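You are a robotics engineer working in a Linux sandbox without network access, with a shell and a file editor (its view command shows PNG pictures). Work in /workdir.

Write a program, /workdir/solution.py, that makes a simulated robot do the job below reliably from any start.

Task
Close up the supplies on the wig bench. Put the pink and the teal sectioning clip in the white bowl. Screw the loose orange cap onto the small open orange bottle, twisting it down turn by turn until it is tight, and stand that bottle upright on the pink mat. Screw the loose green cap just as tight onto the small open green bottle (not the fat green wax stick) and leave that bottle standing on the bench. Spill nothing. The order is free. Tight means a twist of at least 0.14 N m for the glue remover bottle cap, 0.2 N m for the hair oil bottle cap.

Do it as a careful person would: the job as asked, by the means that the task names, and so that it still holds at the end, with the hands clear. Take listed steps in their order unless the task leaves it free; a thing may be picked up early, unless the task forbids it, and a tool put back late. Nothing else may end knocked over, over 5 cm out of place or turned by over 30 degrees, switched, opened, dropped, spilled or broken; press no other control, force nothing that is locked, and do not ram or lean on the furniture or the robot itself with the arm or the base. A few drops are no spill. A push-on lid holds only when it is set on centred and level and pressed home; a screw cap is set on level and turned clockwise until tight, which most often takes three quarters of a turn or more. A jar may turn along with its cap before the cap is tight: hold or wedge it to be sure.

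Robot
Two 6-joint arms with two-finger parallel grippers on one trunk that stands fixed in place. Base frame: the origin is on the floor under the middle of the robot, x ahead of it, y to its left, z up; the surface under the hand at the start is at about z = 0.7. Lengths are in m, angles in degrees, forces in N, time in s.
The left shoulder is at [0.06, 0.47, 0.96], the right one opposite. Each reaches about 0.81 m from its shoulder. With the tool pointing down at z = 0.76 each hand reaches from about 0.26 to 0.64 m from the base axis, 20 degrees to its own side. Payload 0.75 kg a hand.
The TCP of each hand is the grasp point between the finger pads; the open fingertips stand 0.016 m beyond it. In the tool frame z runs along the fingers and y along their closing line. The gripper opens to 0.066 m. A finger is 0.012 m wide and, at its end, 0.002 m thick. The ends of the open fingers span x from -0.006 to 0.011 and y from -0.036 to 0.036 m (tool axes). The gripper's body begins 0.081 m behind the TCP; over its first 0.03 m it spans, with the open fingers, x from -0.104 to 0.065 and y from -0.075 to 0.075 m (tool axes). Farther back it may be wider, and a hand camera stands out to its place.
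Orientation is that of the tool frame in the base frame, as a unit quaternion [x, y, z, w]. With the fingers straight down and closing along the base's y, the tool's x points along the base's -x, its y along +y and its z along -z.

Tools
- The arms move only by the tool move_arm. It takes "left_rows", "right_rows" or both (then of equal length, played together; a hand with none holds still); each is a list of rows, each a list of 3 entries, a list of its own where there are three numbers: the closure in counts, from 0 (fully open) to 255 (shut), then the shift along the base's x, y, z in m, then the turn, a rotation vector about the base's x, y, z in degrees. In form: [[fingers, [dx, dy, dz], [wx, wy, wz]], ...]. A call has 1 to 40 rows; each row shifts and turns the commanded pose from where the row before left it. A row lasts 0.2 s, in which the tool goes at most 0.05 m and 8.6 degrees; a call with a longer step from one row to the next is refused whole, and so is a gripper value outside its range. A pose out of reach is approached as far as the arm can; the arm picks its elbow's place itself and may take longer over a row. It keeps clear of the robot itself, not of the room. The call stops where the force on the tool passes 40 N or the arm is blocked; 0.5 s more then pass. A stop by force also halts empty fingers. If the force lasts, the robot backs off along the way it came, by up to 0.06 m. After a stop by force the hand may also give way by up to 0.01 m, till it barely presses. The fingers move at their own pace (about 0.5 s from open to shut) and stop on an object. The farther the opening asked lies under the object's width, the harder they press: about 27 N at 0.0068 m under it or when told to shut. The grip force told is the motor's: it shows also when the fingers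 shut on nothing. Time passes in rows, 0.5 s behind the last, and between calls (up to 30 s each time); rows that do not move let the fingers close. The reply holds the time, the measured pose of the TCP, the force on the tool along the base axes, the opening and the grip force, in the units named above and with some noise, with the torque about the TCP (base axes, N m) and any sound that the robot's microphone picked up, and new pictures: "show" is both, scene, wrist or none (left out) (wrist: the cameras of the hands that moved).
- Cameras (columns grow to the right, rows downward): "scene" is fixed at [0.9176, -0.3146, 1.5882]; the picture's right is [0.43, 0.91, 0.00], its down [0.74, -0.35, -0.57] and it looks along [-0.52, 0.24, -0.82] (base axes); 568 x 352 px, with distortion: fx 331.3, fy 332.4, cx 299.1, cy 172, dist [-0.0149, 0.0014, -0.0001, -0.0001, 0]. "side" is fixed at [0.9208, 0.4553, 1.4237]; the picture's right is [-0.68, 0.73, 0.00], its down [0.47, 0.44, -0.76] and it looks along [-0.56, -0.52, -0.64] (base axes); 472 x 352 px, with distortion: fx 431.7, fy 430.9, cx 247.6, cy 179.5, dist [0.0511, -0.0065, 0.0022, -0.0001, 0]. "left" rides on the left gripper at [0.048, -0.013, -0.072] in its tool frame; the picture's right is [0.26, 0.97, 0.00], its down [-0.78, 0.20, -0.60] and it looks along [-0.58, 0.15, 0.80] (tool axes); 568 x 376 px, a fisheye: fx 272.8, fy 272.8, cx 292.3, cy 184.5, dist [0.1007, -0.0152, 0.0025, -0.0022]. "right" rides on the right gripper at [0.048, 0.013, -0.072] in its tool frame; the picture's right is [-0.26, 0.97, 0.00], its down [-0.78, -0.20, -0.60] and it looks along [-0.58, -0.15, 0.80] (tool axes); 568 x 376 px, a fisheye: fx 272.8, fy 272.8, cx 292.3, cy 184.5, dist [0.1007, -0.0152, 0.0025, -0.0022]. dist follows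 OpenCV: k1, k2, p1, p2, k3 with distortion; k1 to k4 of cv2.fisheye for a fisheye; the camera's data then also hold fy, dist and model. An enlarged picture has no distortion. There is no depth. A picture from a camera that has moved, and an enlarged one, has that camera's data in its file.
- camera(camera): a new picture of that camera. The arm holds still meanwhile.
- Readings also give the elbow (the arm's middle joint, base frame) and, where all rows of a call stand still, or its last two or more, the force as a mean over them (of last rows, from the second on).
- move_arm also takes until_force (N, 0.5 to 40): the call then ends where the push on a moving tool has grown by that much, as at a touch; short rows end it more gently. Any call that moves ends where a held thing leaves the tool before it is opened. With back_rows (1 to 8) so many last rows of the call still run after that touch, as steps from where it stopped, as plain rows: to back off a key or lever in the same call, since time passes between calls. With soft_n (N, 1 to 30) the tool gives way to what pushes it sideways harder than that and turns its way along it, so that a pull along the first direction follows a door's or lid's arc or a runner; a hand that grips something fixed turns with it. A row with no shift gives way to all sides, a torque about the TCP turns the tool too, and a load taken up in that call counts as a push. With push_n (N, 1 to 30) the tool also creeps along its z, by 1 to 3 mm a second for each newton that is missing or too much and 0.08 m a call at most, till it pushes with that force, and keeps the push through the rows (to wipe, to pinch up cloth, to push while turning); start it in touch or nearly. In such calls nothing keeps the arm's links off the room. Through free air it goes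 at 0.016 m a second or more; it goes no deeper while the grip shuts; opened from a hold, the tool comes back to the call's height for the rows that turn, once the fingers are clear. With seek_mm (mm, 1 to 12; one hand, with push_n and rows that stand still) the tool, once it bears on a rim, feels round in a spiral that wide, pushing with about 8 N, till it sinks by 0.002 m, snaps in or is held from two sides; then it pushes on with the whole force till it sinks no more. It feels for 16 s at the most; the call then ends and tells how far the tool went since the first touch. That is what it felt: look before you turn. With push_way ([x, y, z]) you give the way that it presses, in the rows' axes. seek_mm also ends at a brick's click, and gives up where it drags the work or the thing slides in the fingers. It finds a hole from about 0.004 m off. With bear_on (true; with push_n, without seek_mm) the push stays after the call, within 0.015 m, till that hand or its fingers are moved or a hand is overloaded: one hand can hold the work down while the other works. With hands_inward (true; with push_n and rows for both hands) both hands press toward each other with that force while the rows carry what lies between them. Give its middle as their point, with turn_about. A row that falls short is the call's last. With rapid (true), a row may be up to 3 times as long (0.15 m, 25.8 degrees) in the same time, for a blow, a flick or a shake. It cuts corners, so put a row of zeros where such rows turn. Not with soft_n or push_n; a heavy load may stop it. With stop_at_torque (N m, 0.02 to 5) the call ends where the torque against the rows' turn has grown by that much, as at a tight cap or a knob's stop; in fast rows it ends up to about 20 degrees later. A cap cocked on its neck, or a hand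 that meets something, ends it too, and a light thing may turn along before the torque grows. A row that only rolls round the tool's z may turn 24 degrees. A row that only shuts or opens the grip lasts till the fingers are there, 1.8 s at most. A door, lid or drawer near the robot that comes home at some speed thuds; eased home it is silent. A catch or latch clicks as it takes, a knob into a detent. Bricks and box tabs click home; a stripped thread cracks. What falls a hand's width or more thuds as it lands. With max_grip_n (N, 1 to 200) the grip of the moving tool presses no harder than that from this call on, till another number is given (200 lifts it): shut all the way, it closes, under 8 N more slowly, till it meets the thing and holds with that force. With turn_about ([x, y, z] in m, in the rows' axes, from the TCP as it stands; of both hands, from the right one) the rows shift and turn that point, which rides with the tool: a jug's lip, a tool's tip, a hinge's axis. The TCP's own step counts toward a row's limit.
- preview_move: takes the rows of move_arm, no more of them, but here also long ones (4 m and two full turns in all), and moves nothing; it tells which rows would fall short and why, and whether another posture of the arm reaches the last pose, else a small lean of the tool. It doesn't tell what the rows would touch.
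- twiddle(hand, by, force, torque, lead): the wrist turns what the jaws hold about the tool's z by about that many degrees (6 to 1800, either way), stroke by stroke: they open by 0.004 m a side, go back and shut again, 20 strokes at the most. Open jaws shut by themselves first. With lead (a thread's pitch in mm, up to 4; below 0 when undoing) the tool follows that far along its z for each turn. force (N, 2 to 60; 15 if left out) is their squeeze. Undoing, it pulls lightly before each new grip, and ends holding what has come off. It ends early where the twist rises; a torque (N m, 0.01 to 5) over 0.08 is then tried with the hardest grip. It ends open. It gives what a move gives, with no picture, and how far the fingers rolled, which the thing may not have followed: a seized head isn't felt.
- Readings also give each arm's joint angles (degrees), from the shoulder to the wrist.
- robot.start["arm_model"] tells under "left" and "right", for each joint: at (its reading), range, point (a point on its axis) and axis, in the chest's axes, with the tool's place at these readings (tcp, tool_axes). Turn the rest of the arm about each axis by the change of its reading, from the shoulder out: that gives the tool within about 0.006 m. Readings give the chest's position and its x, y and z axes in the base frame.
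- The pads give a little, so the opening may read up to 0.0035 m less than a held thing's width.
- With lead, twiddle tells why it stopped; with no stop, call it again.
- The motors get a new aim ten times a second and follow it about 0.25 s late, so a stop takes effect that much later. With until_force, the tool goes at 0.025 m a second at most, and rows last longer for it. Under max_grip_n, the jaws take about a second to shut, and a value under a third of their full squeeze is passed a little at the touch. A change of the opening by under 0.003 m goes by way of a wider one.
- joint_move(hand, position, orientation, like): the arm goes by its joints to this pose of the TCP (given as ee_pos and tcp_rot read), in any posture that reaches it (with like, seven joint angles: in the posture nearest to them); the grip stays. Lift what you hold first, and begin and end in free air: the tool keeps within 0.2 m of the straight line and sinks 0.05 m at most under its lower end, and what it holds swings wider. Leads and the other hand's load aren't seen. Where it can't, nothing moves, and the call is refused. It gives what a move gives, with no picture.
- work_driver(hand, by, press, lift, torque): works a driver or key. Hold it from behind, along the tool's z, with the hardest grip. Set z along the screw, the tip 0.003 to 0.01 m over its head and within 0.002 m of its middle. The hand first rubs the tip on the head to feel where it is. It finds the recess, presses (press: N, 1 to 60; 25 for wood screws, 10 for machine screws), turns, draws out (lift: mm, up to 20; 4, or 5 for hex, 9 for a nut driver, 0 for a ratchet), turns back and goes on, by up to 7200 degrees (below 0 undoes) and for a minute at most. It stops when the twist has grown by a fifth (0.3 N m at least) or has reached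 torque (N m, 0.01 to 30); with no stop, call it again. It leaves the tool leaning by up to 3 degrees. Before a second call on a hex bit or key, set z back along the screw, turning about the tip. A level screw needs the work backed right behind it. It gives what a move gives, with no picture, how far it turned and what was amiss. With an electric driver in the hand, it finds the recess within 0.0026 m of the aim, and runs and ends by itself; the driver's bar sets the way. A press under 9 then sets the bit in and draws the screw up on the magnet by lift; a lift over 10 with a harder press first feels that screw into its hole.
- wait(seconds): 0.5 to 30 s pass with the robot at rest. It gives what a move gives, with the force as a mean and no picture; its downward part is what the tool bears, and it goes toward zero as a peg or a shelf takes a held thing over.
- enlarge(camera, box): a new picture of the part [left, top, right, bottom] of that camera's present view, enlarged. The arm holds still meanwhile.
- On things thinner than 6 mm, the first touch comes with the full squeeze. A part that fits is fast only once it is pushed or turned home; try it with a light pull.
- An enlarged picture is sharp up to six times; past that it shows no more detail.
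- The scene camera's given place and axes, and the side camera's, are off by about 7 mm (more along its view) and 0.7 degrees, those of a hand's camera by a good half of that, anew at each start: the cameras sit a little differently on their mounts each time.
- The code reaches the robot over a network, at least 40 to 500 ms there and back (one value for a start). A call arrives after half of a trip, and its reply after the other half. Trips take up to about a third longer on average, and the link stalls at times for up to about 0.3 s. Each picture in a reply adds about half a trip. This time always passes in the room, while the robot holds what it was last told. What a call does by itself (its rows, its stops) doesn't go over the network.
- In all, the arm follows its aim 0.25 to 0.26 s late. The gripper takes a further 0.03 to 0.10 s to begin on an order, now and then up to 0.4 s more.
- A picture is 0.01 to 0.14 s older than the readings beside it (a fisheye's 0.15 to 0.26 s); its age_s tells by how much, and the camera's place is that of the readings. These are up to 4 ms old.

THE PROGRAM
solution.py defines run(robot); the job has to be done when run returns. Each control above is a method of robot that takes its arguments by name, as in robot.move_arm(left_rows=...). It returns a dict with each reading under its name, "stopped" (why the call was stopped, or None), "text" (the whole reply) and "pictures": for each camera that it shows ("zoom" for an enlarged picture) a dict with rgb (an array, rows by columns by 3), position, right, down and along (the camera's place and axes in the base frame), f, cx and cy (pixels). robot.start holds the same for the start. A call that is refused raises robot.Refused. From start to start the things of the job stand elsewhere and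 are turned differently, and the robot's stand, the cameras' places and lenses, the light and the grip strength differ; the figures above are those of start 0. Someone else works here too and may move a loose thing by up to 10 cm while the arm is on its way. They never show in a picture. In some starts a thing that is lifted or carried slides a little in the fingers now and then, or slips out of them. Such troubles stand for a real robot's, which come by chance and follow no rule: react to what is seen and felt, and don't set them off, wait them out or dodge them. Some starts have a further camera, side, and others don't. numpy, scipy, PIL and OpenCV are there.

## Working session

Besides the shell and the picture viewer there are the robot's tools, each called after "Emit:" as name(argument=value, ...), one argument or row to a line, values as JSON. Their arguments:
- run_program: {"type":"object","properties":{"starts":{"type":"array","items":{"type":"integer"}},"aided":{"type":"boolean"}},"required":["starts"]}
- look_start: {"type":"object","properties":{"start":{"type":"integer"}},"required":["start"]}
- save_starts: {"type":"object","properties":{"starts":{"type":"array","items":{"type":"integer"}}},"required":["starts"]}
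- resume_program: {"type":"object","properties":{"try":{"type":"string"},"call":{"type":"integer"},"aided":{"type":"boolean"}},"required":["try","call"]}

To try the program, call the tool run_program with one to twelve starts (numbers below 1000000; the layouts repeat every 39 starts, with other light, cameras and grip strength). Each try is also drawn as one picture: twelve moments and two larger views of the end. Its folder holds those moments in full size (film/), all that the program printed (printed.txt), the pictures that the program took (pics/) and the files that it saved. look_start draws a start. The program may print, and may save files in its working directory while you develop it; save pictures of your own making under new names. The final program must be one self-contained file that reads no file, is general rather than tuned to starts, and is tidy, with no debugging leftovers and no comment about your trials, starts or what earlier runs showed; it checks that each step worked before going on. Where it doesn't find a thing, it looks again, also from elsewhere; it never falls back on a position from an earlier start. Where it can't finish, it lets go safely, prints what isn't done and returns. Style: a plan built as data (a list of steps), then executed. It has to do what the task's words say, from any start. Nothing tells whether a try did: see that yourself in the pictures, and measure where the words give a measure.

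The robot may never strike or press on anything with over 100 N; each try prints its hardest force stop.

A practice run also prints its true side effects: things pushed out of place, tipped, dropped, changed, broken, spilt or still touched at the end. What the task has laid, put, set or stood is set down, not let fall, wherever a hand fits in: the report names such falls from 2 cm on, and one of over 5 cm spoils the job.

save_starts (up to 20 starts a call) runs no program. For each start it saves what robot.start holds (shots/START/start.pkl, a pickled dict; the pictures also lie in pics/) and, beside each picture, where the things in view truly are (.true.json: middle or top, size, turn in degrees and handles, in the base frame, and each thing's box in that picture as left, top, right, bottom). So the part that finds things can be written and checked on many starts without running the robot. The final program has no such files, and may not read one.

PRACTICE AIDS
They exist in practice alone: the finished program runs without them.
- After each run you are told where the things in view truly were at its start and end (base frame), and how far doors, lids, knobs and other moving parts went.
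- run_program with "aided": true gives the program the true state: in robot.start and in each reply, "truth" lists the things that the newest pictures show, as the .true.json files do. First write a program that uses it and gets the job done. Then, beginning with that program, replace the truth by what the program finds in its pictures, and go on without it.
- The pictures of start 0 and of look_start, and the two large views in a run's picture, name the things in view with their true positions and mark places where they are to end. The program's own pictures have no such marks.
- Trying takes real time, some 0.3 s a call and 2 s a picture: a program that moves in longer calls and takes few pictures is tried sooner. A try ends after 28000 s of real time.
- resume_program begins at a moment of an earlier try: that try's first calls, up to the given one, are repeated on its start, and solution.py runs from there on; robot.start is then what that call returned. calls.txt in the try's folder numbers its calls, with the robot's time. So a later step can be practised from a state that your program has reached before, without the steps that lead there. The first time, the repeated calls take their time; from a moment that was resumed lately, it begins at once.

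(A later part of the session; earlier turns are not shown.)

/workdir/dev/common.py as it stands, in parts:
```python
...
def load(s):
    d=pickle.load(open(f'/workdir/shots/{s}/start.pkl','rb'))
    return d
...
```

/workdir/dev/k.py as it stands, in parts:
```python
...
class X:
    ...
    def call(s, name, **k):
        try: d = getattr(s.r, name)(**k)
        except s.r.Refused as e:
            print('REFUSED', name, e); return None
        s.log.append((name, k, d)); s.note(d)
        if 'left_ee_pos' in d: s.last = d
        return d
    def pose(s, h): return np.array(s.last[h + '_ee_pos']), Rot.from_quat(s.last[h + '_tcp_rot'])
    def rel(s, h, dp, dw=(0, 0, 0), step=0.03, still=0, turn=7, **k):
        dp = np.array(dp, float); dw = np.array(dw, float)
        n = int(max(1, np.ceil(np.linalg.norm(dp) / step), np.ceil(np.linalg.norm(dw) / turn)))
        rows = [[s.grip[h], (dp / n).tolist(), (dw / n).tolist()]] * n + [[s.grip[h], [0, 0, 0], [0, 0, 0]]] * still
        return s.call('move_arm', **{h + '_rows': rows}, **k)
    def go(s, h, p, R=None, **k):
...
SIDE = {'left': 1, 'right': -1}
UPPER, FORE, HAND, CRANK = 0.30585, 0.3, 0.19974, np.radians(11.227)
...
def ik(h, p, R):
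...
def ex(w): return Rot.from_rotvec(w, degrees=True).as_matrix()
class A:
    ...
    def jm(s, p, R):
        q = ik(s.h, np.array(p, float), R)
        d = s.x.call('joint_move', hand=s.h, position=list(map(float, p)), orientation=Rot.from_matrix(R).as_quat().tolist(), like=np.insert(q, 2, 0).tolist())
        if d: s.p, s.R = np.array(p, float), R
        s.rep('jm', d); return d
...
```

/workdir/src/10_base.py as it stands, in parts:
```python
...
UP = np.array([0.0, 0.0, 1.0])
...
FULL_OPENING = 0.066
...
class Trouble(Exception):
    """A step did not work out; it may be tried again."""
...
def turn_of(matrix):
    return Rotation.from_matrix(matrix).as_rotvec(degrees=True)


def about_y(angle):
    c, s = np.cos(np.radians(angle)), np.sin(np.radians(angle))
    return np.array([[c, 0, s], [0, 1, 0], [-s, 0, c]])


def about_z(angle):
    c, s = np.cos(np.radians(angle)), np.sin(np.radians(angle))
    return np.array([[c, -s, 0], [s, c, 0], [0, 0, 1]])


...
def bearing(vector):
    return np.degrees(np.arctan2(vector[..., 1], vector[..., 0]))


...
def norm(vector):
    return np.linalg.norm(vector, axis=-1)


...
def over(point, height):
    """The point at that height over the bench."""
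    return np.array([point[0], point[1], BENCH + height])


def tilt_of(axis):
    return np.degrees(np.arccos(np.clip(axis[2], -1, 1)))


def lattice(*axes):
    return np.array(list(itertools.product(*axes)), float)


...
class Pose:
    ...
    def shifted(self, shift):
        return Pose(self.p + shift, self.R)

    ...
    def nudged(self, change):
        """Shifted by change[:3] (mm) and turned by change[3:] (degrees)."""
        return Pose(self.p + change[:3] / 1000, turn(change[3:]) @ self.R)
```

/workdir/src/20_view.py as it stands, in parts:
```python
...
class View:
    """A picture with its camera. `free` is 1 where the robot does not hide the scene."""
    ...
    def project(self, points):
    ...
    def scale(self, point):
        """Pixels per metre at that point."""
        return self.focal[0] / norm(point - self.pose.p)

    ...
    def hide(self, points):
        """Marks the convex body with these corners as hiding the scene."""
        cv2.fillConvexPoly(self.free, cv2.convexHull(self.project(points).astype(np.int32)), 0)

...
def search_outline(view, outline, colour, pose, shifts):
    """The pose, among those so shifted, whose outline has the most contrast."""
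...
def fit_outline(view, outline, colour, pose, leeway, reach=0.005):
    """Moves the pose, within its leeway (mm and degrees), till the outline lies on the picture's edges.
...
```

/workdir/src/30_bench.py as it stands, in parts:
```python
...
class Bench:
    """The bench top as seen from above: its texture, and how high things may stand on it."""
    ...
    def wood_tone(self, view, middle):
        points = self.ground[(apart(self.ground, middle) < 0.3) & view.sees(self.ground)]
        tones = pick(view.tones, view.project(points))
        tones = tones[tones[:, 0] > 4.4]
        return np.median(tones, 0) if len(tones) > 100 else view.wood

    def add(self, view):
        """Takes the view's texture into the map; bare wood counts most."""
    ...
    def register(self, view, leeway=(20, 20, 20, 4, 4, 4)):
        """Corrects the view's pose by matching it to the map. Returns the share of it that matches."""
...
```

View /workdir/view/a.png

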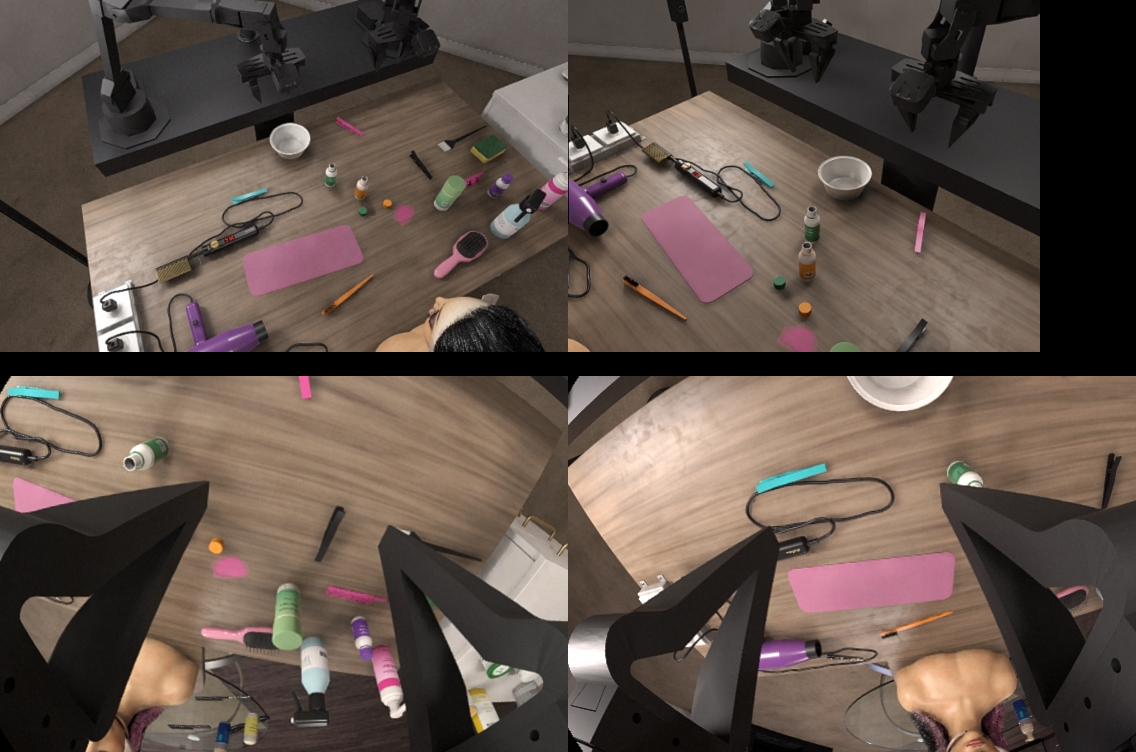

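```bash
cd /workdir/dev && cat > lagfit.py <<'EOF'
from k import *
import glob,sys
rows=[]
for f in sys.argv[1:]:
    log=pickle.load(open(f,'rb')); C={}; prev={}
    for name,k,d in log:
        if 'left_ee_pos' not in d: continue
        for h in SIDE:
            qm=ik(h,np.array(d[h+'_ee_pos']),Rot.from_quat(d[h+'_tcp_rot']).as_matrix())
            last=None
            if name=='joint_move' and k['hand']==h:
                C[h]=(np.array(k['position']),Rot.from_quat(k['orientation']).as_matrix()); last=prev.get(h)
            elif name=='move_arm' and k.get(h+'_rows') and C.get(h):
                P=[C[h]]
                for r in k[h+'_rows']:
                    if np.any(r[1]) or np.any(r[2]): P.append((P[-1][0]+r[1],ex(r[2])@P[-1][1]))
                C[h]=P[-1]
                if len(P)>1: last=ik(h,*P[-2])
                if d['stopped'] or 'out of reach' in d['text']: C[h]=None; last=None
            if last is not None and qm is not None and prev.get(h) is not None:
                qc=ik(h,*C[h])
                if qc is not None: rows.append(np.r_[qm,qc-qm,qc-last,qm-prev[h],name=='joint_move',sys.argv.index(f),SIDE[h]])
            prev[h]=qm
R=np.array(rows); print(len(R))
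q=np.radians(R[:,:6])
e=UPPER*np.sin(q[:,1]+CRANK); w=FORE*np.sin(q[:,1]+q[:,2]); t=HAND*np.sin(q[:,1]+q[:,2]+q[:,4])
for j in range(6):
  for sg in (1,-1):
    m=(R[:,12+j]*sg>0.3)&(R[:,18+j]*sg>0.5)
    A_=np.c_[np.ones(m.sum()),e[m],w[m],t[m]][:,{1:[0,1,2,3],2:[0,2,3],4:[0,3]}.get(j,[0])]
    if m.sum()<3: continue
    c=np.linalg.lstsq(A_,R[m,6+j],rcond=None)[0]; res=R[m,6+j]-A_@c
    print(j+1,sg,m.sum(),c.round(2),'sd',res.std().round(2),'by run',[res[(R[m,25]==i)&(R[m,26]==s)].mean().round(2) for i in np.unique(R[m,25]) for s in np.unique(R[m&(R[:,25]==i),26])],'jm',res[R[m,24]==1].mean().round(2))
EOF
python lagfit.py ../runs/004*/log.pkl 2>&1 | sed 's/np.float64//g'
```

```text
147
1 1 39 [0.17] sd 0.1 by run [(-0.02), (-0.03), (0.01), (-0.02), (0.02), (0.04)] jm -0.01
1 -1 39 [-0.14] sd 0.1 by run [(-0.01), (-0.0), (-0.06), (0.04), (0.02), (0.0)] jm -0.04
2 1 46 [ 0.65 -2.09 -1.84 -2.37] sd 0.16 by run [(0.05), (0.01), (-0.04), (-0.02), (0.04), (-0.03)] jm -0.03
2 -1 44 [-1.75 -5.06  0.77  0.23] sd 0.14 by run [(0.07), (0.0), (0.09), (0.0), (-0.05), (-0.1)] jm 0.01
3 1 54 [-1.35  5.16  1.71] sd 0.23 by run [(-0.09), (-0.02), (-0.02), (0.03), (0.0), (0.07)] jm -0.11
3 -1 45 [-1.02  0.91  3.19] sd 0.31 by run [(-0.11), (0.04), (-0.14), (-0.05), (0.1), (0.13)] jm -0.03
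4 1 11 [0.06] sd 0.18 by run [(-0.04), (0.1), (0.01), (0.2), (-0.01), (-0.11)] jm -0.25
4 -1 11 [-0.21] sd 0.11 by run [(-0.11), (0.06), (0.06), (0.06), (-0.27), (-0.02)] jm 0.13
5 1 52 [ 0.24 -1.05] sd 0.26 by run [(-0.1), (0.06), (0.12), (-0.01), (-0.11), (0.03)] jm -0.03
5 -1 50 [-0.25 -2.05] sd 0.27 by run [(0.13), (0.02), (-0.03), (0.0), (0.01), (-0.09)] jm 0.04
6 1 29 [0.22] sd 0.14 by run [(0.1), (0.02), (-0.06), (-0.02), (0.06), (-0.07)] jm -0.08
6 -1 35 [-0.2] sd 0.2 by run [(-0.03), (0.06), (-0.08), (-0.11), (-0.0), (0.15)] jm 0.14
```

```bash
cd /workdir && cat > src/40_arm.py <<'EOF'
# ---------------------------------------------------------------- the arms

UPPER_ARM, FOREARM, HAND, CRANK = 0.30585, 0.3, 0.19974, 11.227
JOINT_LOW = np.array([-170, -100, 20, -170, -100, -172])
JOINT_HIGH = np.array([170, 68, 172, 170, 122, 172])
FINGER_CORNERS = np.array([[-0.004, 0, 0.017], [0.011, 0, 0.017], [-0.004, 0.004, 0.017], [0.011, 0.004, 0.017],
                           [-0.03, 0, -0.06], [0.024, 0, -0.06], [-0.03, 0.04, -0.06], [0.024, 0.04, -0.06],
                           [0.02, 0.024, -0.03]])


def tool_axes(yaw, lean=0.0, roll=0.0):
    """Fingers down, then swung by `lean` toward the heading `yaw`, then rolled about themselves."""
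    return about_z(yaw) @ about_y(180 - lean) @ about_z(roll)


def between(start, end, count):
    """Poses on the straight way from start to end, without the start."""
    change = np.r_[1000 * (end.p - start.p), turn_of(end.R @ start.R.T)]
    return [start.nudged(change * share) for share in np.arange(1, count + 1) / count]


def joint_lags(joints):
    """How far each joint trails its command when it goes down and when it goes up."""
    elbow, wrist, tip = np.sin(np.radians(np.cumsum(joints[[1, 2, 4]]) + [CRANK, 0, 0])) * [UPPER_ARM, FOREARM, HAND]
    return np.array([[-0.15, -1.55 - 5 * elbow, -0.8 + 2 * tip, -0.2, -0.25 - 2 * tip, -0.2],
                     [0.15, 0.6 - 1.9 * (elbow + wrist + tip), 0.15 + tip, 0.2, 0.25 - tip, 0.2]])


class Arm:
    """One arm. Poses are those on the bench map unless they are called motor poses."""

    def __init__(self, link, side):
        self.link, self.side = link, side
        self.mirror = -1 if side == "left" else 1
        self.shoulder = np.array([0.06, -0.47 * self.mirror, 0.96])
        self.error = Pose(np.zeros(3), np.eye(3))
        self.aim = self.reading()
        self.trim = np.zeros((2, 6))
        self.opening = FULL_OPENING

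    def read(self, name):
        return np.array(self.link.readings[f"{self.side}_{name}"])

    def reading(self):
        return Pose(self.read("ee_pos"), Rotation.from_quat(self.read("tcp_rot")).as_matrix())

    def azimuth(self, point):
        return bearing(point - self.shoulder)

    def pose(self):
        motor = self.reading()
        frame = about_z(self.azimuth(motor.p))
        return Pose(motor.p + frame @ self.error.p, frame @ self.error.R @ frame.T @ motor.R)

    def to_motor(self, pose):
        point = pose.p
        for _ in range(3):
            frame = about_z(self.azimuth(point))
            point = pose.p - frame @ self.error.p
        return Pose(point, frame @ self.error.R.T @ frame.T @ pose.R)

    def found_at(self, pose):
        """Notes where the tool truly is now."""
        motor = self.reading()
        frame = about_z(self.azimuth(motor.p))
        self.error = Pose((pose.p - motor.p) @ frame, frame.T @ pose.R @ motor.R.T @ frame)

    def forward(self, joints):
        base = about_z(self.mirror * joints[0])
        upper, fore = base @ about_y(joints[1] + CRANK), base @ about_y(joints[1] + joints[2])
        axes = fore @ about_z(self.mirror * joints[3]) @ about_y(joints[4]) @ about_z(self.mirror * joints[5])
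        return Pose(self.shoulder + UPPER_ARM * upper[:, 2] + FOREARM * fore[:, 2] + HAND * axes[:, 2], axes)

    def inverse(self, motor):
        wrist = motor.p - HAND * motor.R[:, 2] - self.shoulder
        span = norm(wrist)
        raised, dropped = (np.degrees(np.arccos(min((a * a + span * span - b * b) / (2 * a * span), 1)))
                           for a, b in ((UPPER_ARM, FOREARM), (FOREARM, UPPER_ARM)))
        upper, fore = tilt_of(wrist / span) - raised, tilt_of(wrist / span) + dropped
        rest = (about_z(bearing(wrist)) @ about_y(fore)).T @ motor.R
        sign = 1 if rest[0, 2] >= 0 else -1
        roll, bend = bearing(sign * rest[:, 2]), sign * tilt_of(rest[:, 2])
        twist = bearing(((about_z(roll) @ about_y(bend)).T @ rest)[:, 0])
        return np.array([self.mirror * bearing(wrist), upper - CRANK, fore - upper + CRANK,
                         self.mirror * roll, bend, self.mirror * twist])

    def joints(self, pose):
        return self.inverse(self.to_motor(pose))

    def reaches(self, pose):
        joints = self.joints(pose)
        return np.all((joints > JOINT_LOW) & (joints < JOINT_HIGH)) and abs(joints[4]) > 12

    def send(self, aims, **options):
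        """Commands these motor poses one after the other."""
        rows, closure = [], int(round(255 * (1 - self.opening / FULL_OPENING)))
        for aim in aims:
            shift, rotation = aim.p - self.aim.p, turn_of(aim.R @ self.aim.R.T)
            parts = int(max(norm(shift) / 0.048, norm(rotation) / 8.3)) + 1
            rows += [[closure, (shift / parts).tolist(), (rotation / parts).tolist()]] * parts
            self.aim = aim
        for first in range(0, len(rows), 40):
            reply = self.link.call("move_arm", **{f"{self.side}_rows": rows[first:first + 40]}, **options)
            if reply["stopped"] or "out of reach" in reply["text"]:
                self.lost_aim()
                raise Trouble(f"the {self.side} arm stopped: {reply['stopped'] or 'out of reach'}")

    def lost_aim(self):
        self.aim = self.reading()

    def glide(self, goal, speed=0.06, free=True, **options):
        """Goes straight to the goal, leading each joint by its lag. In free air it learns the lags."""
        start, end = self.reading(), self.to_motor(goal)
        count = int(max(norm(end.p - start.p) / (0.2 * speed), norm(turn_of(end.R @ start.R.T)) / 6)) + 1
        first = before = self.inverse(start)
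        lag, aims = self.inverse(self.aim) - first, []
        for pose in between(start, end, count):
            joints = self.inverse(pose)
            rising, moving = joints > before, np.abs(joints - before) * count > 0.04
            lag = np.where(moving, np.choose(rising, joint_lags(joints) + self.trim), lag)
            aims.append(self.forward(joints + lag))
            before = joints
        self.send(aims + aims[-1:], **options)
        reached = self.inverse(self.reading())
        for j in np.flatnonzero(moving & free):
            self.trim[int(rising[j]), j] += np.clip(joints[j] - reached[j], -0.6, 0.6)

    def rest(self):
        """Takes the lead off the joints, so that they do not creep on."""
        joints = self.inverse(self.reading())
        self.send([self.forward(joints + (joint_lags(joints) + self.trim).mean(0))])

    def settle(self, goal, tolerance=0.001, speed=0.06):
        for _ in range(6):
            self.glide(goal, speed)
            if norm(self.pose().p - goal.p) < tolerance and norm(turn_of(self.pose().R @ goal.R.T)) < 800 * tolerance:
                break
        self.rest()

    def swing(self, goal):
        """Goes by the joints, through free air."""
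        joints = self.joints(goal)
        joints += np.choose(joints > self.inverse(self.reading()), joint_lags(joints))
        aim = self.forward(joints)
        reply = self.link.call("joint_move", hand=self.side, position=aim.p.tolist(), like=np.insert(joints, 2, 0).tolist(),
                               orientation=Rotation.from_matrix(aim.R).as_quat().tolist())
        self.aim, self.trim = aim, np.zeros((2, 6))
        if reply["stopped"]:
            self.lost_aim()
            raise Trouble(f"the {self.side} arm stopped: {reply['stopped']}")

    def grip(self, opening, force=200):
        self.opening = opening
        self.send([self.aim], max_grip_n=force)

    def hide_fingers(self, view, pose):
        share = np.linspace(0, 1, 6)[:, None, None, None]
        for side in (1, -1):
            corners = (FINGER_CORNERS + [0, self.read("width") / 2 - 0.0005, 0]) * [1, side, 1]
            view.hide(pose((corners[:, None] * share + corners * (1 - share)).reshape(-1, 3)))

    def hide_links(self, view):
        pose, cube = self.pose(), lattice(*[(-0.045, 0.045)] * 3)
        corners = [self.shoulder, self.read("elbow"), pose([0, 0, -HAND]), pose([0, 0, -0.03])]
        for start, end in zip(corners, corners[1:]):
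            view.hide(np.r_[start + cube, end + cube])
        view.hide(pose(lattice((-0.105, 0.065), (-0.078, 0.078), (-0.06, -0.13))))


class Link:
    """The calls to the robot, and its latest readings."""

    def __init__(self, robot):
        self.robot, self.readings = robot, robot.start

    def call(self, name, **arguments):
        try:
            reply = getattr(self.robot, name)(**arguments)
        except self.robot.Refused as refusal:
            raise Trouble(f"{name} was refused: {refusal}") from refusal
        if "left_ee_pos" in reply:
            self.readings = reply
        return reply


EOF
mkdir -p exp && cat > dev/xrig.py <<'EOF'
import pickle, time, os
np.set_printoptions(precision=4, suppress=True, linewidth=170)
LOG=[]; T={}
_call=Link.call
def note(d):
    for t in d.get('truth') or []:
        T[t['name']]=t
def _lc(s,name,**k):
    d=_call(s,name,**k); LOG.append((name,k,d)); note(d); return d
Link.call=_lc
def tp(n): return np.array(T[n]['centre'])
def extra(d): return ' | '.join(l[:400] for l in d['text'].split('\n') if not l.startswith(('left_', 'right_', 'chest', 'truth', 'clock')))
def say(a,tag,goal=None):
    P=a.pose()
    print(len(LOG)-1,tag,a.side[0],P.p,'' if goal is None else ('e',((P.p-goal.p)*1e3).round(1).tolist(),turn_of(P.R@goal.R.T).round(1).tolist()),'F',a.read('ft_force'),'M',a.read('moment'),'w',a.read('width'),a.read('gripper_force'))
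class Rig:
    def __init__(s,robot):
        s.link=Link(robot); s.arms={h:Arm(s.link,h) for h in('left','right')}; s.bench=Bench()
        s.mid=sum(a.reading().p for a in s.arms.values())/2+[.15,0,0]
        v=View(robot.start['pictures']['scene']); s.scene=v
        for a in s.arms.values(): a.hide_links(v)
        wood=s.bench.wood_tone(v,s.mid)
        c=v.project(over(s.mid,0)); k=v.scale(over(s.mid,0))*.42
        for dx,dy in lattice((-1,0),(-1,0)):
            box=np.clip([c[0]+dx*k-4,c[1]+dy*k*.8-4,c[0]+dx*k+k+4,c[1]+(dy+1)*k*.8+4],0,[568,352,568,352]).astype(int).tolist()
            t=View(s.link.call('enlarge',camera='scene',box=box)['pictures']['zoom']); t.wood=wood
            for a in s.arms.values(): a.hide_links(t)
            s.bench.add(t)
        for h,a in s.arms.items():
            v=View(robot.start['pictures'][h]); P=a.reading()
            Q=search_outline(v,finger_outline,'dark',P,lattice(*[np.arange(-.009,.0091,.0015)]*3))
            Q,sup=fit_outline(v,finger_outline,'dark',Q,np.array([3,3,3,0,0,0]),0.003)
            a.mount=Q.inverse()@v.pose; print('mount',h,(P.inverse()(Q.p)*1e3).round(1),round(sup,2))
            s.look(a,robot.start['pictures'][h],(20,20,20,4,4,4))
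    def look(s,a,pic=None,leeway=(10,10,10,2,2,2),reg=True):
        v=View(pic or s.link.call('camera',camera=a.side)['pictures'][a.side]); v.pose=a.pose()@a.mount
        a.hide_fingers(v,a.pose()); a.fish=v
        if reg:
            v.wood=a.wood=s.bench.wood_tone(v,a.pose().p)
            m=s.bench.register(v,leeway)
            if m>.1: a.found_at(v.pose@a.mount.inverse())
            print(len(LOG)-1,'look',a.side[0],'%.2f'%m,(a.error.p*1e3).round(1),turn_of(a.error.R).round(1))
        v.wood=a.wood; VIEWS[len(LOG)-1]=(a.side,v.pose,a.pose(),v.wood,a.read('width'))
        return v
    def zoom(s,a,p,size):
        f=copy.copy(a.fish); f.pose=a.pose()@a.mount; c=f.project(p); k=f.scale(p)*size/2
        box=np.clip([c[0]-k,c[1]-k,c[0]+k,c[1]+k],0,[568,376,568,376]).astype(int).tolist()
        v=View(s.link.call('enlarge',camera=a.side,box=box)['pictures']['zoom'])
        st=s.start0; given=Pose(np.array(st[a.side+'_ee_pos']),Rotation.from_quat(st[a.side+'_tcp_rot']).as_matrix()).inverse()@View(st['pictures'][a.side]).pose
        v.pose=f.pose@(a.reading()@given).inverse()@v.pose; v.wood=a.wood; a.hide_fingers(v,a.pose())
        VIEWS[len(LOG)-1]=(a.side,v.pose,a.pose(),v.wood,a.read('width'))
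        return v
    def spy(s,p,size=.25,cam='side'):
        f=View(s.start0['pictures'][cam]); c=f.project(p); k=f.scale(p)*size/2; H,W=f.free.shape
        s.link.call('enlarge',camera=cam,box=np.clip([c[0]-k,c[1]-k,c[0]+k,c[1]+k],0,[W,H,W,H]).astype(int).tolist())
    def mark(s,name):
        r=s.link.robot; s.link.robot=None
        st={'bench':s.bench.__dict__,'mid':s.mid,'start0':s.start0,'T':T,'S':flat(S),
            'arms':{h:flat({k:v for k,v in a.__dict__.items() if k not in('link','fish')}) for h,a in s.arms.items()}}
        pickle.dump(st,open(name+'.pkl','wb')); s.link.robot=r; print('MARK',name,'call',len(LOG)-1)
def flat(d): return {k:(('POSE',v.p,v.R) if isinstance(v,Pose) else v) for k,v in d.items()}
def unflat(d): return {k:(Pose(v[1],v[2]) if isinstance(v,tuple) and v[0]=='POSE' else v) for k,v in d.items()}
VIEWS={}; S={}
def run(robot):
    LOG.clear(); VIEWS.clear(); T.clear(); LOG.append(('start',{},robot.start))
    try:
        if RESUME:
            st=pickle.load(open(RESUME,'rb')); g=Rig.__new__(Rig); g.link=Link(robot); g.arms={h:Arm(g.link,h) for h in('left','right')}
            g.bench=Bench.__new__(Bench); g.bench.__dict__.update(st['bench']); g.mid=st['mid']; g.start0=st['start0']; T.update(st['T']); S.update(unflat(st['S']))
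            for h,a in g.arms.items(): a.__dict__.update(unflat(st['arms'][h])); a.fish=View(g.start0['pictures'][h])
        else:
            note(robot.start); g=Rig(robot); g.start0=robot.start
        body(g,g.arms['left'],g.arms['right'])
    except Trouble as e: print('TROUBLE',e)
    finally:
        pickle.dump(LOG,open('log.pkl','wb')); pickle.dump({k:(v[0],(v[1].p,v[1].R),(v[2].p,v[2].R))+v[3:] for k,v in VIEWS.items()},open('views.pkl','wb'))
RESUME=None
GB,GC,OB,OC='hair oil bottle','hair oil bottle cap','glue remover bottle','glue remover bottle cap'
def radial(a,p,lean=0,roll=0,dyaw=0): return Pose(np.array(p,float),tool_axes(a.azimuth(np.array(p))+dyaw,lean,roll))
def tt(*ns): print('   truth',*[(T[n]['centre'],T[n]['yaw'],T[n]['tilt']) for n in ns])
def locate(g,a,outline,colour,guess,zoom=True):
    v=g.look(a); P=Pose(over(guess,0),np.eye(3)); r=np.arange(-.025,.0251,.001)
    P=search_outline(v,outline,colour,P,lattice(r,r,[0]))
    P,s1=fit_outline(v,outline,colour,P,np.array([5,5,.5,0,0,0]),.003)
    if zoom: g.zoom(a,P.p+UP*(.008 if outline is cap_outline else .05),.06 if outline is cap_outline else .12)
    print('   locate',P.p,'%.2f'%s1,'guess',guess)
    return P
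EOF
cat > exp/e1.py <<'EOF'
def body(g,l,r):
    # green cap: leaning pick, set down near, vertical pick
    c=tp(GC); G=radial(l,over(c,.019),32)
    l.swing(G.shifted(UP*.14)); g.look(l); l.settle(G.shifted(UP*.05),.003)
    P=locate(g,l,cap_outline,'green',c)
    G=radial(l,over(P.p,.009),32); G=Pose(G([-.003,0,-.009]),G.R)
    l.grip(.044); l.settle(G.shifted(UP*.025)); say(l,'hover',G); l.settle(G); say(l,'down',G)
    P=locate(g,l,cap_outline,'green',P.p); print('   cap in tool',l.pose().inverse()(P([0,0,.008])))
    l.grip(0); say(l,'shut',G); l.glide(G.shifted(UP*.02)); say(l,'lift',G); g.look(l); g.zoom(l,l.pose()([0,0,.009]),.05); tt(GC)
    l.glide(G.shifted(UP*.14)); spot=np.array([.42,.16,0])
    G=radial(l,over(spot,.009),32); G=Pose(G([-.003,0,-.009]),G.R)
    l.swing(G.shifted(UP*.14)); l.settle(G.shifted(UP*.03),.003); g.look(l); l.settle(G.shifted(UP*.008)); say(l,'over',G)
    for dz in (0,-.003,-.006):
        l.glide(G.shifted(UP*dz),.02,free=False); say(l,'set%g'%dz,G)
    l.rest(); l.grip(.044); say(l,'open',G); l.glide(G.shifted(UP*.06)); l.settle(radial(l,over(spot,.07)),.003)
    S['cap']=locate(g,l,cap_outline,'green',spot).p; tt(GC)
    l.grip(.066); l.glide(radial(l,over(spot,.2))); l.swing(radial(l,[.36,.3,1.0]))
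    # green bottle to the station
    b=tp(GB); G=radial(r,over(b,.05),22)
    r.swing(G.shifted(UP*.14)); g.look(r); r.settle(G.shifted(UP*.085),.003)
    P=locate(g,r,bottle_outline,'green',b)
    g.mark('m1')
    G=radial(r,over(P.p,.045),22); G=Pose(G([-.003,0,-.004]),G.R)
    r.settle(G.shifted(UP*.03),.002); r.settle(G); say(r,'at bottle',G); g.look(r); g.spy(G.p)
    r.grip(0); say(r,'shut',G); r.settle(G.shifted(UP*.015),.003,.03); g.look(r); tt(GB)
    st=np.array([.44,.075,0]); S['st']=st
    G=radial(r,over(st,.045),22); G=Pose(G([-.003,0,-.004]),G.R); print(r.reaches(G),r.joints(G))
    r.settle(G.shifted(UP*.012),.002,.04); g.look(r); r.settle(G.shifted(UP*.007)); say(r,'over',G)
    for dz in (0,-.003,-.006):
        r.glide(G.shifted(UP*dz),.02,free=False); say(r,'set%g'%dz,G)
    r.rest(); r.grip(.066); say(r,'open',G); r.glide(G.shifted(UP*.085)); S['st']=locate(g,r,bottle_outline,'green',st).p; tt(GB)
    r.glide(G.shifted(UP*.14)); r.swing(radial(r,[.38,-.1,.95])); g.mark('m2')
EOF
cat > dev/x.sh <<'EOF'
#!/bin/bash
cd /workdir; cat src/10_base.py src/20_view.py src/30_bench.py src/40_arm.py dev/xrig.py exp/$1.py > solution.py; python -m py_compile solution.py
EOF
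chmod +x dev/x.sh; dev/x.sh e1
```

```text
(no output)
```

Emit:
run_program(
  starts=[0],
  aided=true,
)

```text
start 0: the program ran to its end; ended at 31 s after 24 calls; force stops 1, the hardest at 40 N; side effects: glue remover is still touched; picture: runs/005_start0/film.png
truly, at the start (base frame, m): sectioning clip middle [0.275, 0.185, 0.705], turned 26.0 degrees; tint bowl middle [0.267, -0.042, 0.729], turned -1.0 degrees; sectioning clip middle [0.384, -0.232, 0.705], turned 88.0 degrees; glue remover bottle middle [0.525, 0.075, 0.746], turned 12.0 degrees; heat mat top [0.63, -0.17, 0.703], turned 82.0 degrees; hair oil bottle middle [0.445, 0.014, 0.746], turned 90.0 degrees; pink clip jaw middle [0.275, 0.185, 0.712], turned to -0.0 degrees (shut 0.0, open 28.0); teal clip jaw middle [0.384, -0.233, 0.712], turned to -0.0 degrees (shut 0.0, open 28.0); black clip jaw middle [0.518, 0.31, 0.712], turned to -0.0 degrees (shut 0.0, open 28.0); sectioning clip middle [0.519, 0.31, 0.705], turned -1.0 degrees; wax stick cap middle [0.66, 0.28, 0.806], turned -78.0 degrees; hot comb cord middle [0.47, -0.325, 0.717]; glue remover bottle cap middle [0.59, 0.13, 0.708], turned -90.0 degrees; green hair wax stick middle [0.66, 0.28, 0.758], turned -78.0 degrees; hair oil bottle cap middle [0.58, 0.05, 0.708], turned -90.0 degrees; hot comb dial middle [0.501, -0.375, 0.732], turned to 0.0 degrees (shut 0.0, open 240.0)
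truly, at the end (base frame, m): sectioning clip middle [0.275, 0.185, 0.705], turned 26.0 degrees; tint bowl middle [0.267, -0.042, 0.729], turned -1.0 degrees; sectioning clip middle [0.384, -0.232, 0.705], turned 88.0 degrees; glue remover bottle middle [0.528, 0.072, 0.747], turned 13.0 degrees; heat mat top [0.63, -0.17, 0.703], turned 82.0 degrees; hair oil bottle middle [0.445, 0.014, 0.746], turned 90.0 degrees; hair oil bottle cap middle [0.58, 0.05, 0.708], turned -90.0 degrees; glue remover bottle cap middle [0.59, 0.13, 0.708], turned -90.0 degrees; silicone heat mat middle [0.63, -0.17, 0.701], turned 82.0 degrees; green hair wax stick middle [0.66, 0.28, 0.758], turned -78.0 degrees; green wax stick twist base middle [0.66, 0.28, 0.706], turned to -0.0 degrees (shut 0.0, open 540.0); wax stick cap middle [0.66, 0.28, 0.806], turned -78.0 degrees; edge brush middle [0.766, -0.105, 0.708], turned -80.0 degrees; black clip jaw middle [0.518, 0.31, 0.712], turned to -0.0 degrees (shut 0.0, open 28.0); sectioning clip middle [0.519, 0.31, 0.705], turned -1.0 degrees; hairbrush middle [0.809, 0.22, 0.72], turned 100.0 degrees
truly, parts that move: pink clip jaw turns from 0 (shut) to 28 (open) degrees: -0 at the start, -0 to -0 on the way, -0 at the end; teal clip jaw turns from 0 (shut) to 28 (open) degrees: -0 at the start, -0 to -0 on the way, -0 at the end; black clip jaw turns from 0 (shut) to 28 (open) degrees: -0 at the start, -0 to -0 on the way, -0 at the end; hot comb dial turns from 0 (shut) to 240 (open) degrees: 0 at the start, 0 to 0 on the way, 0 at the end; green wax stick twist base turns from 0 (shut) to 540 (open) degrees: -0 at the start, -0 to -0 on the way, -0 at the end
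mount left [ 1.1  0.6 -2.4] 0.9
4 look l 0.64 [-17.6  -3.    9.4] [-1.9  0.7  2.4]
mount right [-0.  -1.8  2.8] 1.0
4 look r 0.63 [-2.6 11.7  7.1] [ 0.9 -0.1 -0.6]
6 look l 0.58 [-15.2   5.3   1.8] [-2.3  0.3  2.4]
9 look l 0.56 [-14.3   6.4   0.1] [-2.   0.5  2.4]
   locate [0.5704 0.0592 0.6999] 0.51 guess [0.58  0.05  0.708]
18 hover l [0.5674 0.0609 0.7426] ('e', [-1.3, 0.4, 24.4], [0.1, 0.1, -0.3]) F [-9.8  6.6 -0.9] M [-0.22 -0.37 -0.03] w 0.044 0.1
TROUBLE the left arm stopped: stopped in row 3 (left hand): the force on the tool passed its limit at 40 N (the readings are from after the stop); the commanded pose is now the measured one
```

```bash
cd /workdir && ls runs/005_start0/film runs/005_start0/pics; python -c "
import cv2; im=cv2.imread('runs/005_start0/film.png'); print(im.shape)"
```

```text
runs/005_start0/film:
00_0s.png
01_7s.png
02_7s.png
03_12s.png
04_12s.png
05_17s.png
06_17s.png
07_23s.png
08_23s.png
09_29s.png
10_29s.png
11_31s.png

runs/005_start0/pics:
000_left.json
000_left.png
000_right.json
000_right.png
000_scene.json
000_scene.png
000_side.json
000_side.png
001_zoom.json
001_zoom.png
002_zoom.json
002_zoom.png
003_zoom.json
003_zoom.png
004_zoom.json
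004_zoom.png
007_left.json
007_left.png
010_left.json
010_left.png
011_zoom.json
011_zoom.png
(1000, 1280, 3)
```

View /workdir/runs/005_start0/film.png

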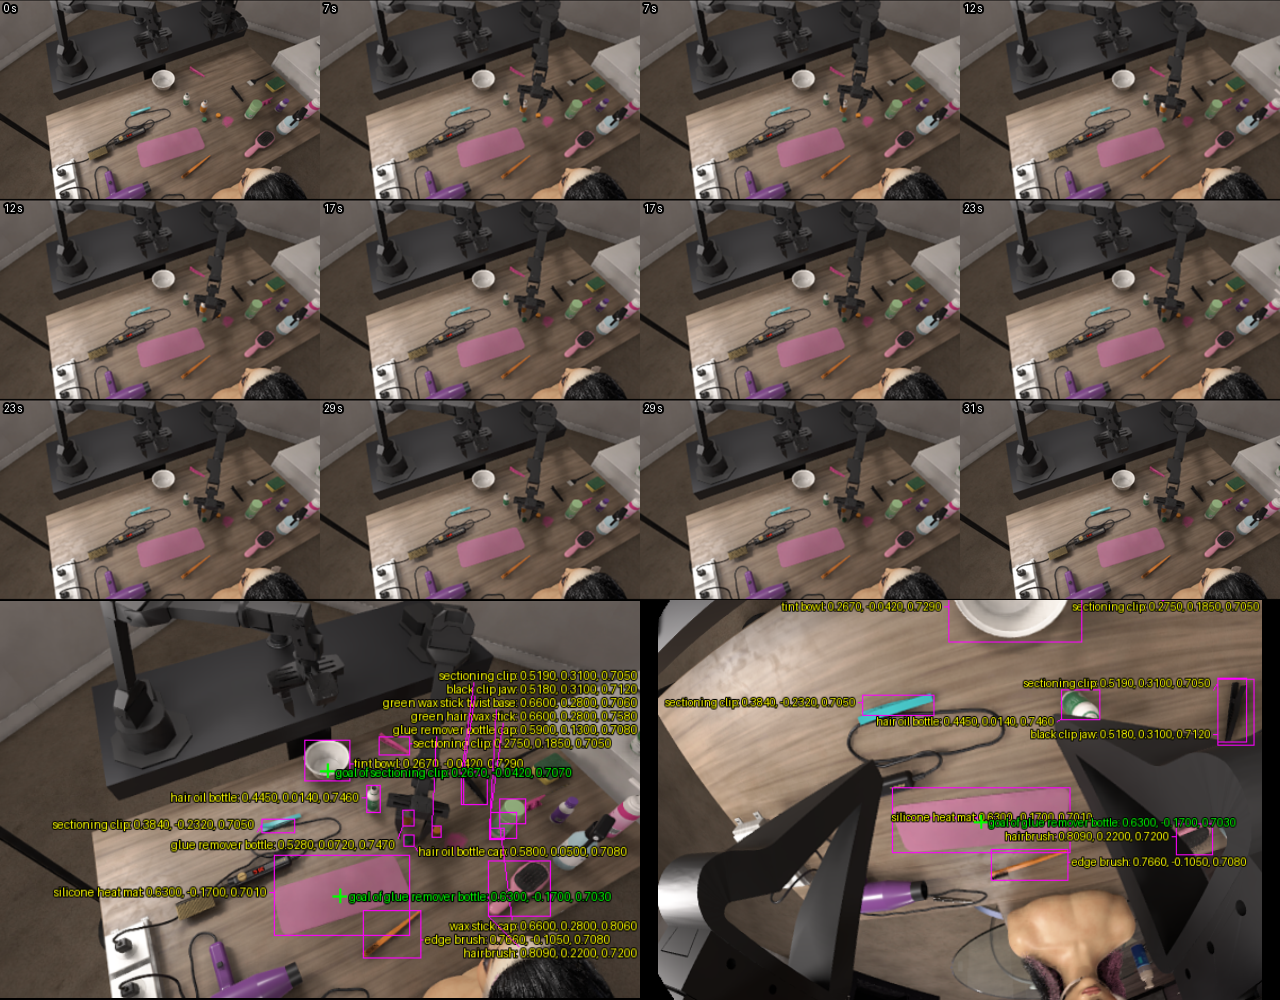

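```bash
cd /workdir && python - <<'EOF'
s=open('src/40_arm.py').read()
s=s.replace("""        reached = self.inverse(self.reading())
        for j in""","""        if free and norm(self.reading().p - end.p) > 0.014:
            raise Trouble(f"the {self.side} hand met something")
        reached = self.inverse(self.reading())
        for j in""")
open('src/40_arm.py','w').write(s)
EOF
cat >> dev/xrig.py <<'EOF'
def at(a,p,h,lean,c,roll=0): G=radial(a,over(p,h),lean,roll); return Pose(G(-np.array(c)),G.R)
def setdown(a,G):
    a.settle(G.shifted(UP*.006)); say(a,'over',G)
    for dz in (0,-.003,-.006):
        a.glide(G.shifted(UP*dz),.02,free=False); say(a,'set%g'%dz,G)
    a.rest()
EOF
cat > exp/e2.py <<'EOF'
def body(g,l,r):
    b=tp(OB); C=[.003,0,.004]; G=at(l,b,.045,15,C)
    l.swing(G.shifted(UP*.14)); g.look(l); l.settle(G.shifted(UP*.085),.003)
    P=locate(g,l,bottle_outline,'orange',b)
    G=at(l,P.p,.045,15,C)
    l.settle(G.shifted(UP*.03),.002); l.settle(G); say(l,'at bottle',G); g.look(l)
    l.grip(0); say(l,'shut',G); l.settle(G.shifted(UP*.012),.003,.03); g.look(l); tt(OB)
    st=np.array([.46,.10,0]); G=at(l,st,.045,15,C)
    l.settle(G.shifted(UP*.012),.002,.04); g.look(l); setdown(l,G)
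    l.grip(.066); say(l,'open',G); l.glide(G.shifted(UP*.085)); S['st']=locate(g,l,bottle_outline,'orange',st).p; tt(OB)
    l.glide(G.shifted(UP*.13))
    c=tp(OC); C=[.002,0,.009]; G=at(l,c,.009,25,C)
    l.swing(G.shifted(UP*.14)); l.settle(G.shifted(UP*.05),.003)
    P=locate(g,l,cap_outline,'orange',c)
    G=at(l,P.p,.009,25,C)
    l.grip(.044); l.settle(G.shifted(UP*.025)); say(l,'hover',G); l.settle(G); say(l,'down',G)
    P=locate(g,l,cap_outline,'orange',P.p); print('   cap in tool',l.pose().inverse()(P([0,0,.009])))
    l.grip(0); say(l,'shut',G); l.glide(G.shifted(UP*.02)); say(l,'lift',G); g.look(l); g.zoom(l,l.pose()([0,0,.009]),.05); tt(OC)
    spot=np.array([.52,.21,0]); G=at(l,spot,.009,25,C)
    l.settle(G.shifted(UP*.02),.003); g.look(l); setdown(l,G)
    l.grip(.044); say(l,'open',G); l.glide(G.shifted(UP*.05)); l.settle(radial(l,over(spot,.06)),.003)
    P=locate(g,l,cap_outline,'orange',spot); tt(OC)
    C=[0,0,.007]; G=at(l,P.p,.011,0,C)
    l.settle(G.shifted(UP*.02)); l.settle(G); say(l,'down',G)
    P=locate(g,l,cap_outline,'orange',P.p); S['held']=l.pose().inverse()@P; print('   cap foot in tool',S['held'].p)
    l.grip(0); say(l,'shut',G); l.glide(G.shifted(UP*.12)); g.zoom(l,l.pose()([0,0,.009]),.05)
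    S['held'].p[1]=0
    G=at(l,S['st'],.093,0,S['held'].p); l.settle(G.shifted(UP*.03))
    S['st']=locate(g,l,bottle_outline,'orange',S['st']).p
    G=at(l,S['st'],.093,0,S['held'].p); l.settle(G.shifted(UP*.006),.0005); say(l,'over neck',G); g.look(l); g.zoom(l,over(S['st'],.085),.07); g.spy(G.p,.15); tt(OC,OB); S['G']=G
    g.mark('m1')
EOF
dev/x.sh e2
```

```text
(no output)
```

Emit:
run_program(
  starts=[0],
  aided=true,
)

```text
start 0: the program ran to its end; ended at 149 s after 128 calls; force stops 0; side effects: glue remover/cap is still touched; picture: runs/006_start0/film.png
truly, at the start (base frame, m): sectioning clip middle [0.275, 0.185, 0.705], turned 26.0 degrees; tint bowl middle [0.267, -0.042, 0.729], turned -1.0 degrees; sectioning clip middle [0.384, -0.232, 0.705], turned 88.0 degrees; glue remover bottle middle [0.525, 0.075, 0.746], turned 12.0 degrees; heat mat top [0.63, -0.17, 0.703], turned 82.0 degrees; hair oil bottle middle [0.445, 0.014, 0.746], turned 90.0 degrees; pink clip jaw middle [0.275, 0.185, 0.712], turned to -0.0 degrees (shut 0.0, open 28.0); teal clip jaw middle [0.384, -0.233, 0.712], turned to -0.0 degrees (shut 0.0, open 28.0); black clip jaw middle [0.518, 0.31, 0.712], turned to -0.0 degrees (shut 0.0, open 28.0); sectioning clip middle [0.519, 0.31, 0.705], turned -1.0 degrees; wax stick cap middle [0.66, 0.28, 0.806], turned -78.0 degrees; hot comb cord middle [0.47, -0.325, 0.717]; glue remover bottle cap middle [0.59, 0.13, 0.708], turned -90.0 degrees; green hair wax stick middle [0.66, 0.28, 0.758], turned -78.0 degrees; hair oil bottle cap middle [0.58, 0.05, 0.708], turned -90.0 degrees; hot comb dial middle [0.501, -0.375, 0.732], turned to 0.0 degrees (shut 0.0, open 240.0)
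truly, at the end (base frame, m): sectioning clip middle [0.275, 0.185, 0.705], turned 26.0 degrees; tint bowl middle [0.267, -0.042, 0.729], turned -1.0 degrees; sectioning clip middle [0.384, -0.232, 0.705], turned 88.0 degrees; glue remover bottle middle [0.476, 0.088, 0.746], turned 3.0 degrees; heat mat top [0.63, -0.17, 0.703], turned 82.0 degrees; hair oil bottle middle [0.445, 0.014, 0.746], turned 90.0 degrees; glue remover bottle cap middle [0.477, 0.089, 0.808], turned -99.0 degrees; hair oil bottle cap middle [0.58, 0.05, 0.708], turned -90.0 degrees; pink clip jaw middle [0.275, 0.185, 0.712], turned to -0.0 degrees (shut 0.0, open 28.0); black clip jaw middle [0.518, 0.31, 0.712], turned to -0.0 degrees (shut 0.0, open 28.0); sectioning clip middle [0.519, 0.31, 0.705], turned -1.0 degrees; wax stick cap middle [0.66, 0.28, 0.806], turned -78.0 degrees; green hair wax stick middle [0.66, 0.28, 0.758], turned -78.0 degrees; green wax stick twist base middle [0.66, 0.28, 0.706], turned to -0.0 degrees (shut 0.0, open 540.0); silicone heat mat middle [0.63, -0.17, 0.701], turned 82.0 degrees; teal clip jaw middle [0.384, -0.233, 0.712], turned to -0.0 degrees (shut 0.0, open 28.0)
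truly, parts that move: pink clip jaw turns from 0 (shut) to 28 (open) degrees: -0 at the start, -0 to -0 on the way, -0 at the end; teal clip jaw turns from 0 (shut) to 28 (open) degrees: -0 at the start, -0 to -0 on the way, -0 at the end; black clip jaw turns from 0 (shut) to 28 (open) degrees: -0 at the start, -0 to -0 on the way, -0 at the end; hot comb dial turns from 0 (shut) to 240 (open) degrees: 0 at the start, 0 to 0 on the way, 0 at the end; green wax stick twist base turns from 0 (shut) to 540 (open) degrees: -0 at the start, -0 to -0 on the way, -0 at the end; spray trigger turns from 0 (shut) to 22 (open) degrees: -0 at the start, -0 to -0 on the way, -0 at the end
0.59  0.13  0.708]
60 hover l [0.5803 0.1402 0.7422] ('e', [1.7, -0.3, 24.2], [-0.3, -0.6, -0.4]) F [10.4 -8.4 -3.1] M [ 0.22  0.21 -0.01] w 0.044 0.1
67 down l [0.5789 0.1397 0.7212] ('e', [0.3, -0.8, 3.2], [-0.0, 0.2, -0.0]) F [ 2.3 -2.9  3.2] M [0.32 0.23 0.02] w 0.044 0.0
68 look l 0.39 [-16.2   8.5   1.8] [-2.5  0.2  2.8]
   locate [0.581  0.1403 0.6999] 1.00 guess [0.5803 0.1394 0.7002]
   cap in tool [0.003  0.0004 0.0116]
70 shut l [0.5798 0.1432 0.7208] ('e', [1.3, 2.7, 2.8], [-0.4, 0.4, 0.3]) F [-13.6   7.9   4.2] M [-0.08 -0.42 -0.03] w 0.0225 26.8
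71 lift l [0.5746 0.145  0.73  ] ('e', [-4.0, 4.5, 12.0], [0.7, 1.5, 0.2]) F [ 19.6 -12.9 -10.1] M [-0.26 -0.26  0.01] w 0.0225 26.5
72 look l 0.52 [-16.    8.    2.2] [-2.7  0.5  2.9]
   truth ([0.586, 0.134, 0.718], -89.0, 2)
78 look l 0.34 [-18.1   9.7   2. ] [-1.9  0.6  3.2]
85 over l [0.5169 0.211  0.7223] ('e', [-1.4, 0.0, 4.3], [-0.0, 0.4, -0.4]) F [-3.5  0.8 -2. ] M [-0.24 -0.28  0.04] w 0.0224 26.6
86 set0 l [0.5182 0.2109 0.7207] ('e', [-0.0, -0.1, 2.7], [0.2, 0.2, 0.1]) F [-16.3  10.2  10.4] M [-0.25 -0.03  0.  ] w 0.0224 26.6
87 set-0.003 l [0.5185 0.2108 0.7206] ('e', [0.3, -0.2, 2.6], [0.2, 0.2, -0.1]) F [-17.1  10.2  16.5] M [ 0.01  0.5  -0.02] w 0.0224 27.3
88 set-0.006 l [0.5187 0.2107 0.7205] ('e', [0.5, -0.3, 2.5], [0.2, -0.0, -0.4]) F [-25.   13.   24.3] M [ 0.05  0.68 -0.2 ] w 0.0224 27.0
90 open l [0.5201 0.2131 0.7214] ('e', [1.9, 2.2, 3.4], [0.6, -0.1, -0.4]) F [ 2.4  0.1 -3.1] M [-0.19 -0.11  0.07] w 0.0442 0.0
94 look l 0.48 [-17.    5.9   3.4] [-2.   0.4  2.9]
   locate [0.521  0.2103 0.7003] 1.00 guess [0.52 0.21 0.  ]
   truth ([0.532, 0.199, 0.708], -87.0, 0)
108 down l [0.5224 0.2107 0.7192] ('e', [1.4, 0.4, 1.2], [-0.1, -0.4, -0.2]) F [ 1.2 -1.   1.6] M [-0.34 -0.12  0.01] w 0.0442 0.1
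109 look l 0.46 [-17.6   5.9   3.1] [-1.9  0.5  2.9]
   locate [0.5205 0.2105 0.7005] 1.00 guess [0.521  0.2103 0.7003]
   cap foot in tool [ 0.001  -0.0011  0.0184]
111 shut l [0.5217 0.2108 0.719 ] ('e', [0.7, 0.5, 1.0], [0.2, -0.3, -0.2]) F [ 2.5 -2.2  0.7] M [0.07 0.18 0.02] w 0.0223 26.9
117 look l 0.53 [-15.    0.    4.3] [-2.   0.9  2.6]
   locate [0.4644 0.0967 0.7001] 0.70 guess [0.4646 0.0972 0.7008]
125 over neck l [0.4667 0.0952 0.8196] ('e', [1.5, -0.8, 8.2], [-0.4, -0.5, -0.1]) F [-3.6  2.3 -2.7] M [-0.31 -0.17 -0.02] w 0.0223 27.3
126 look l 0.52 [-15.2   0.3   3.7] [-1.9  0.8  2.8]
   truth ([0.477, 0.089, 0.808], -99.0, 1) ([0.476, 0.088, 0.746], 3.0, 0)
MARK m1 call 128
```

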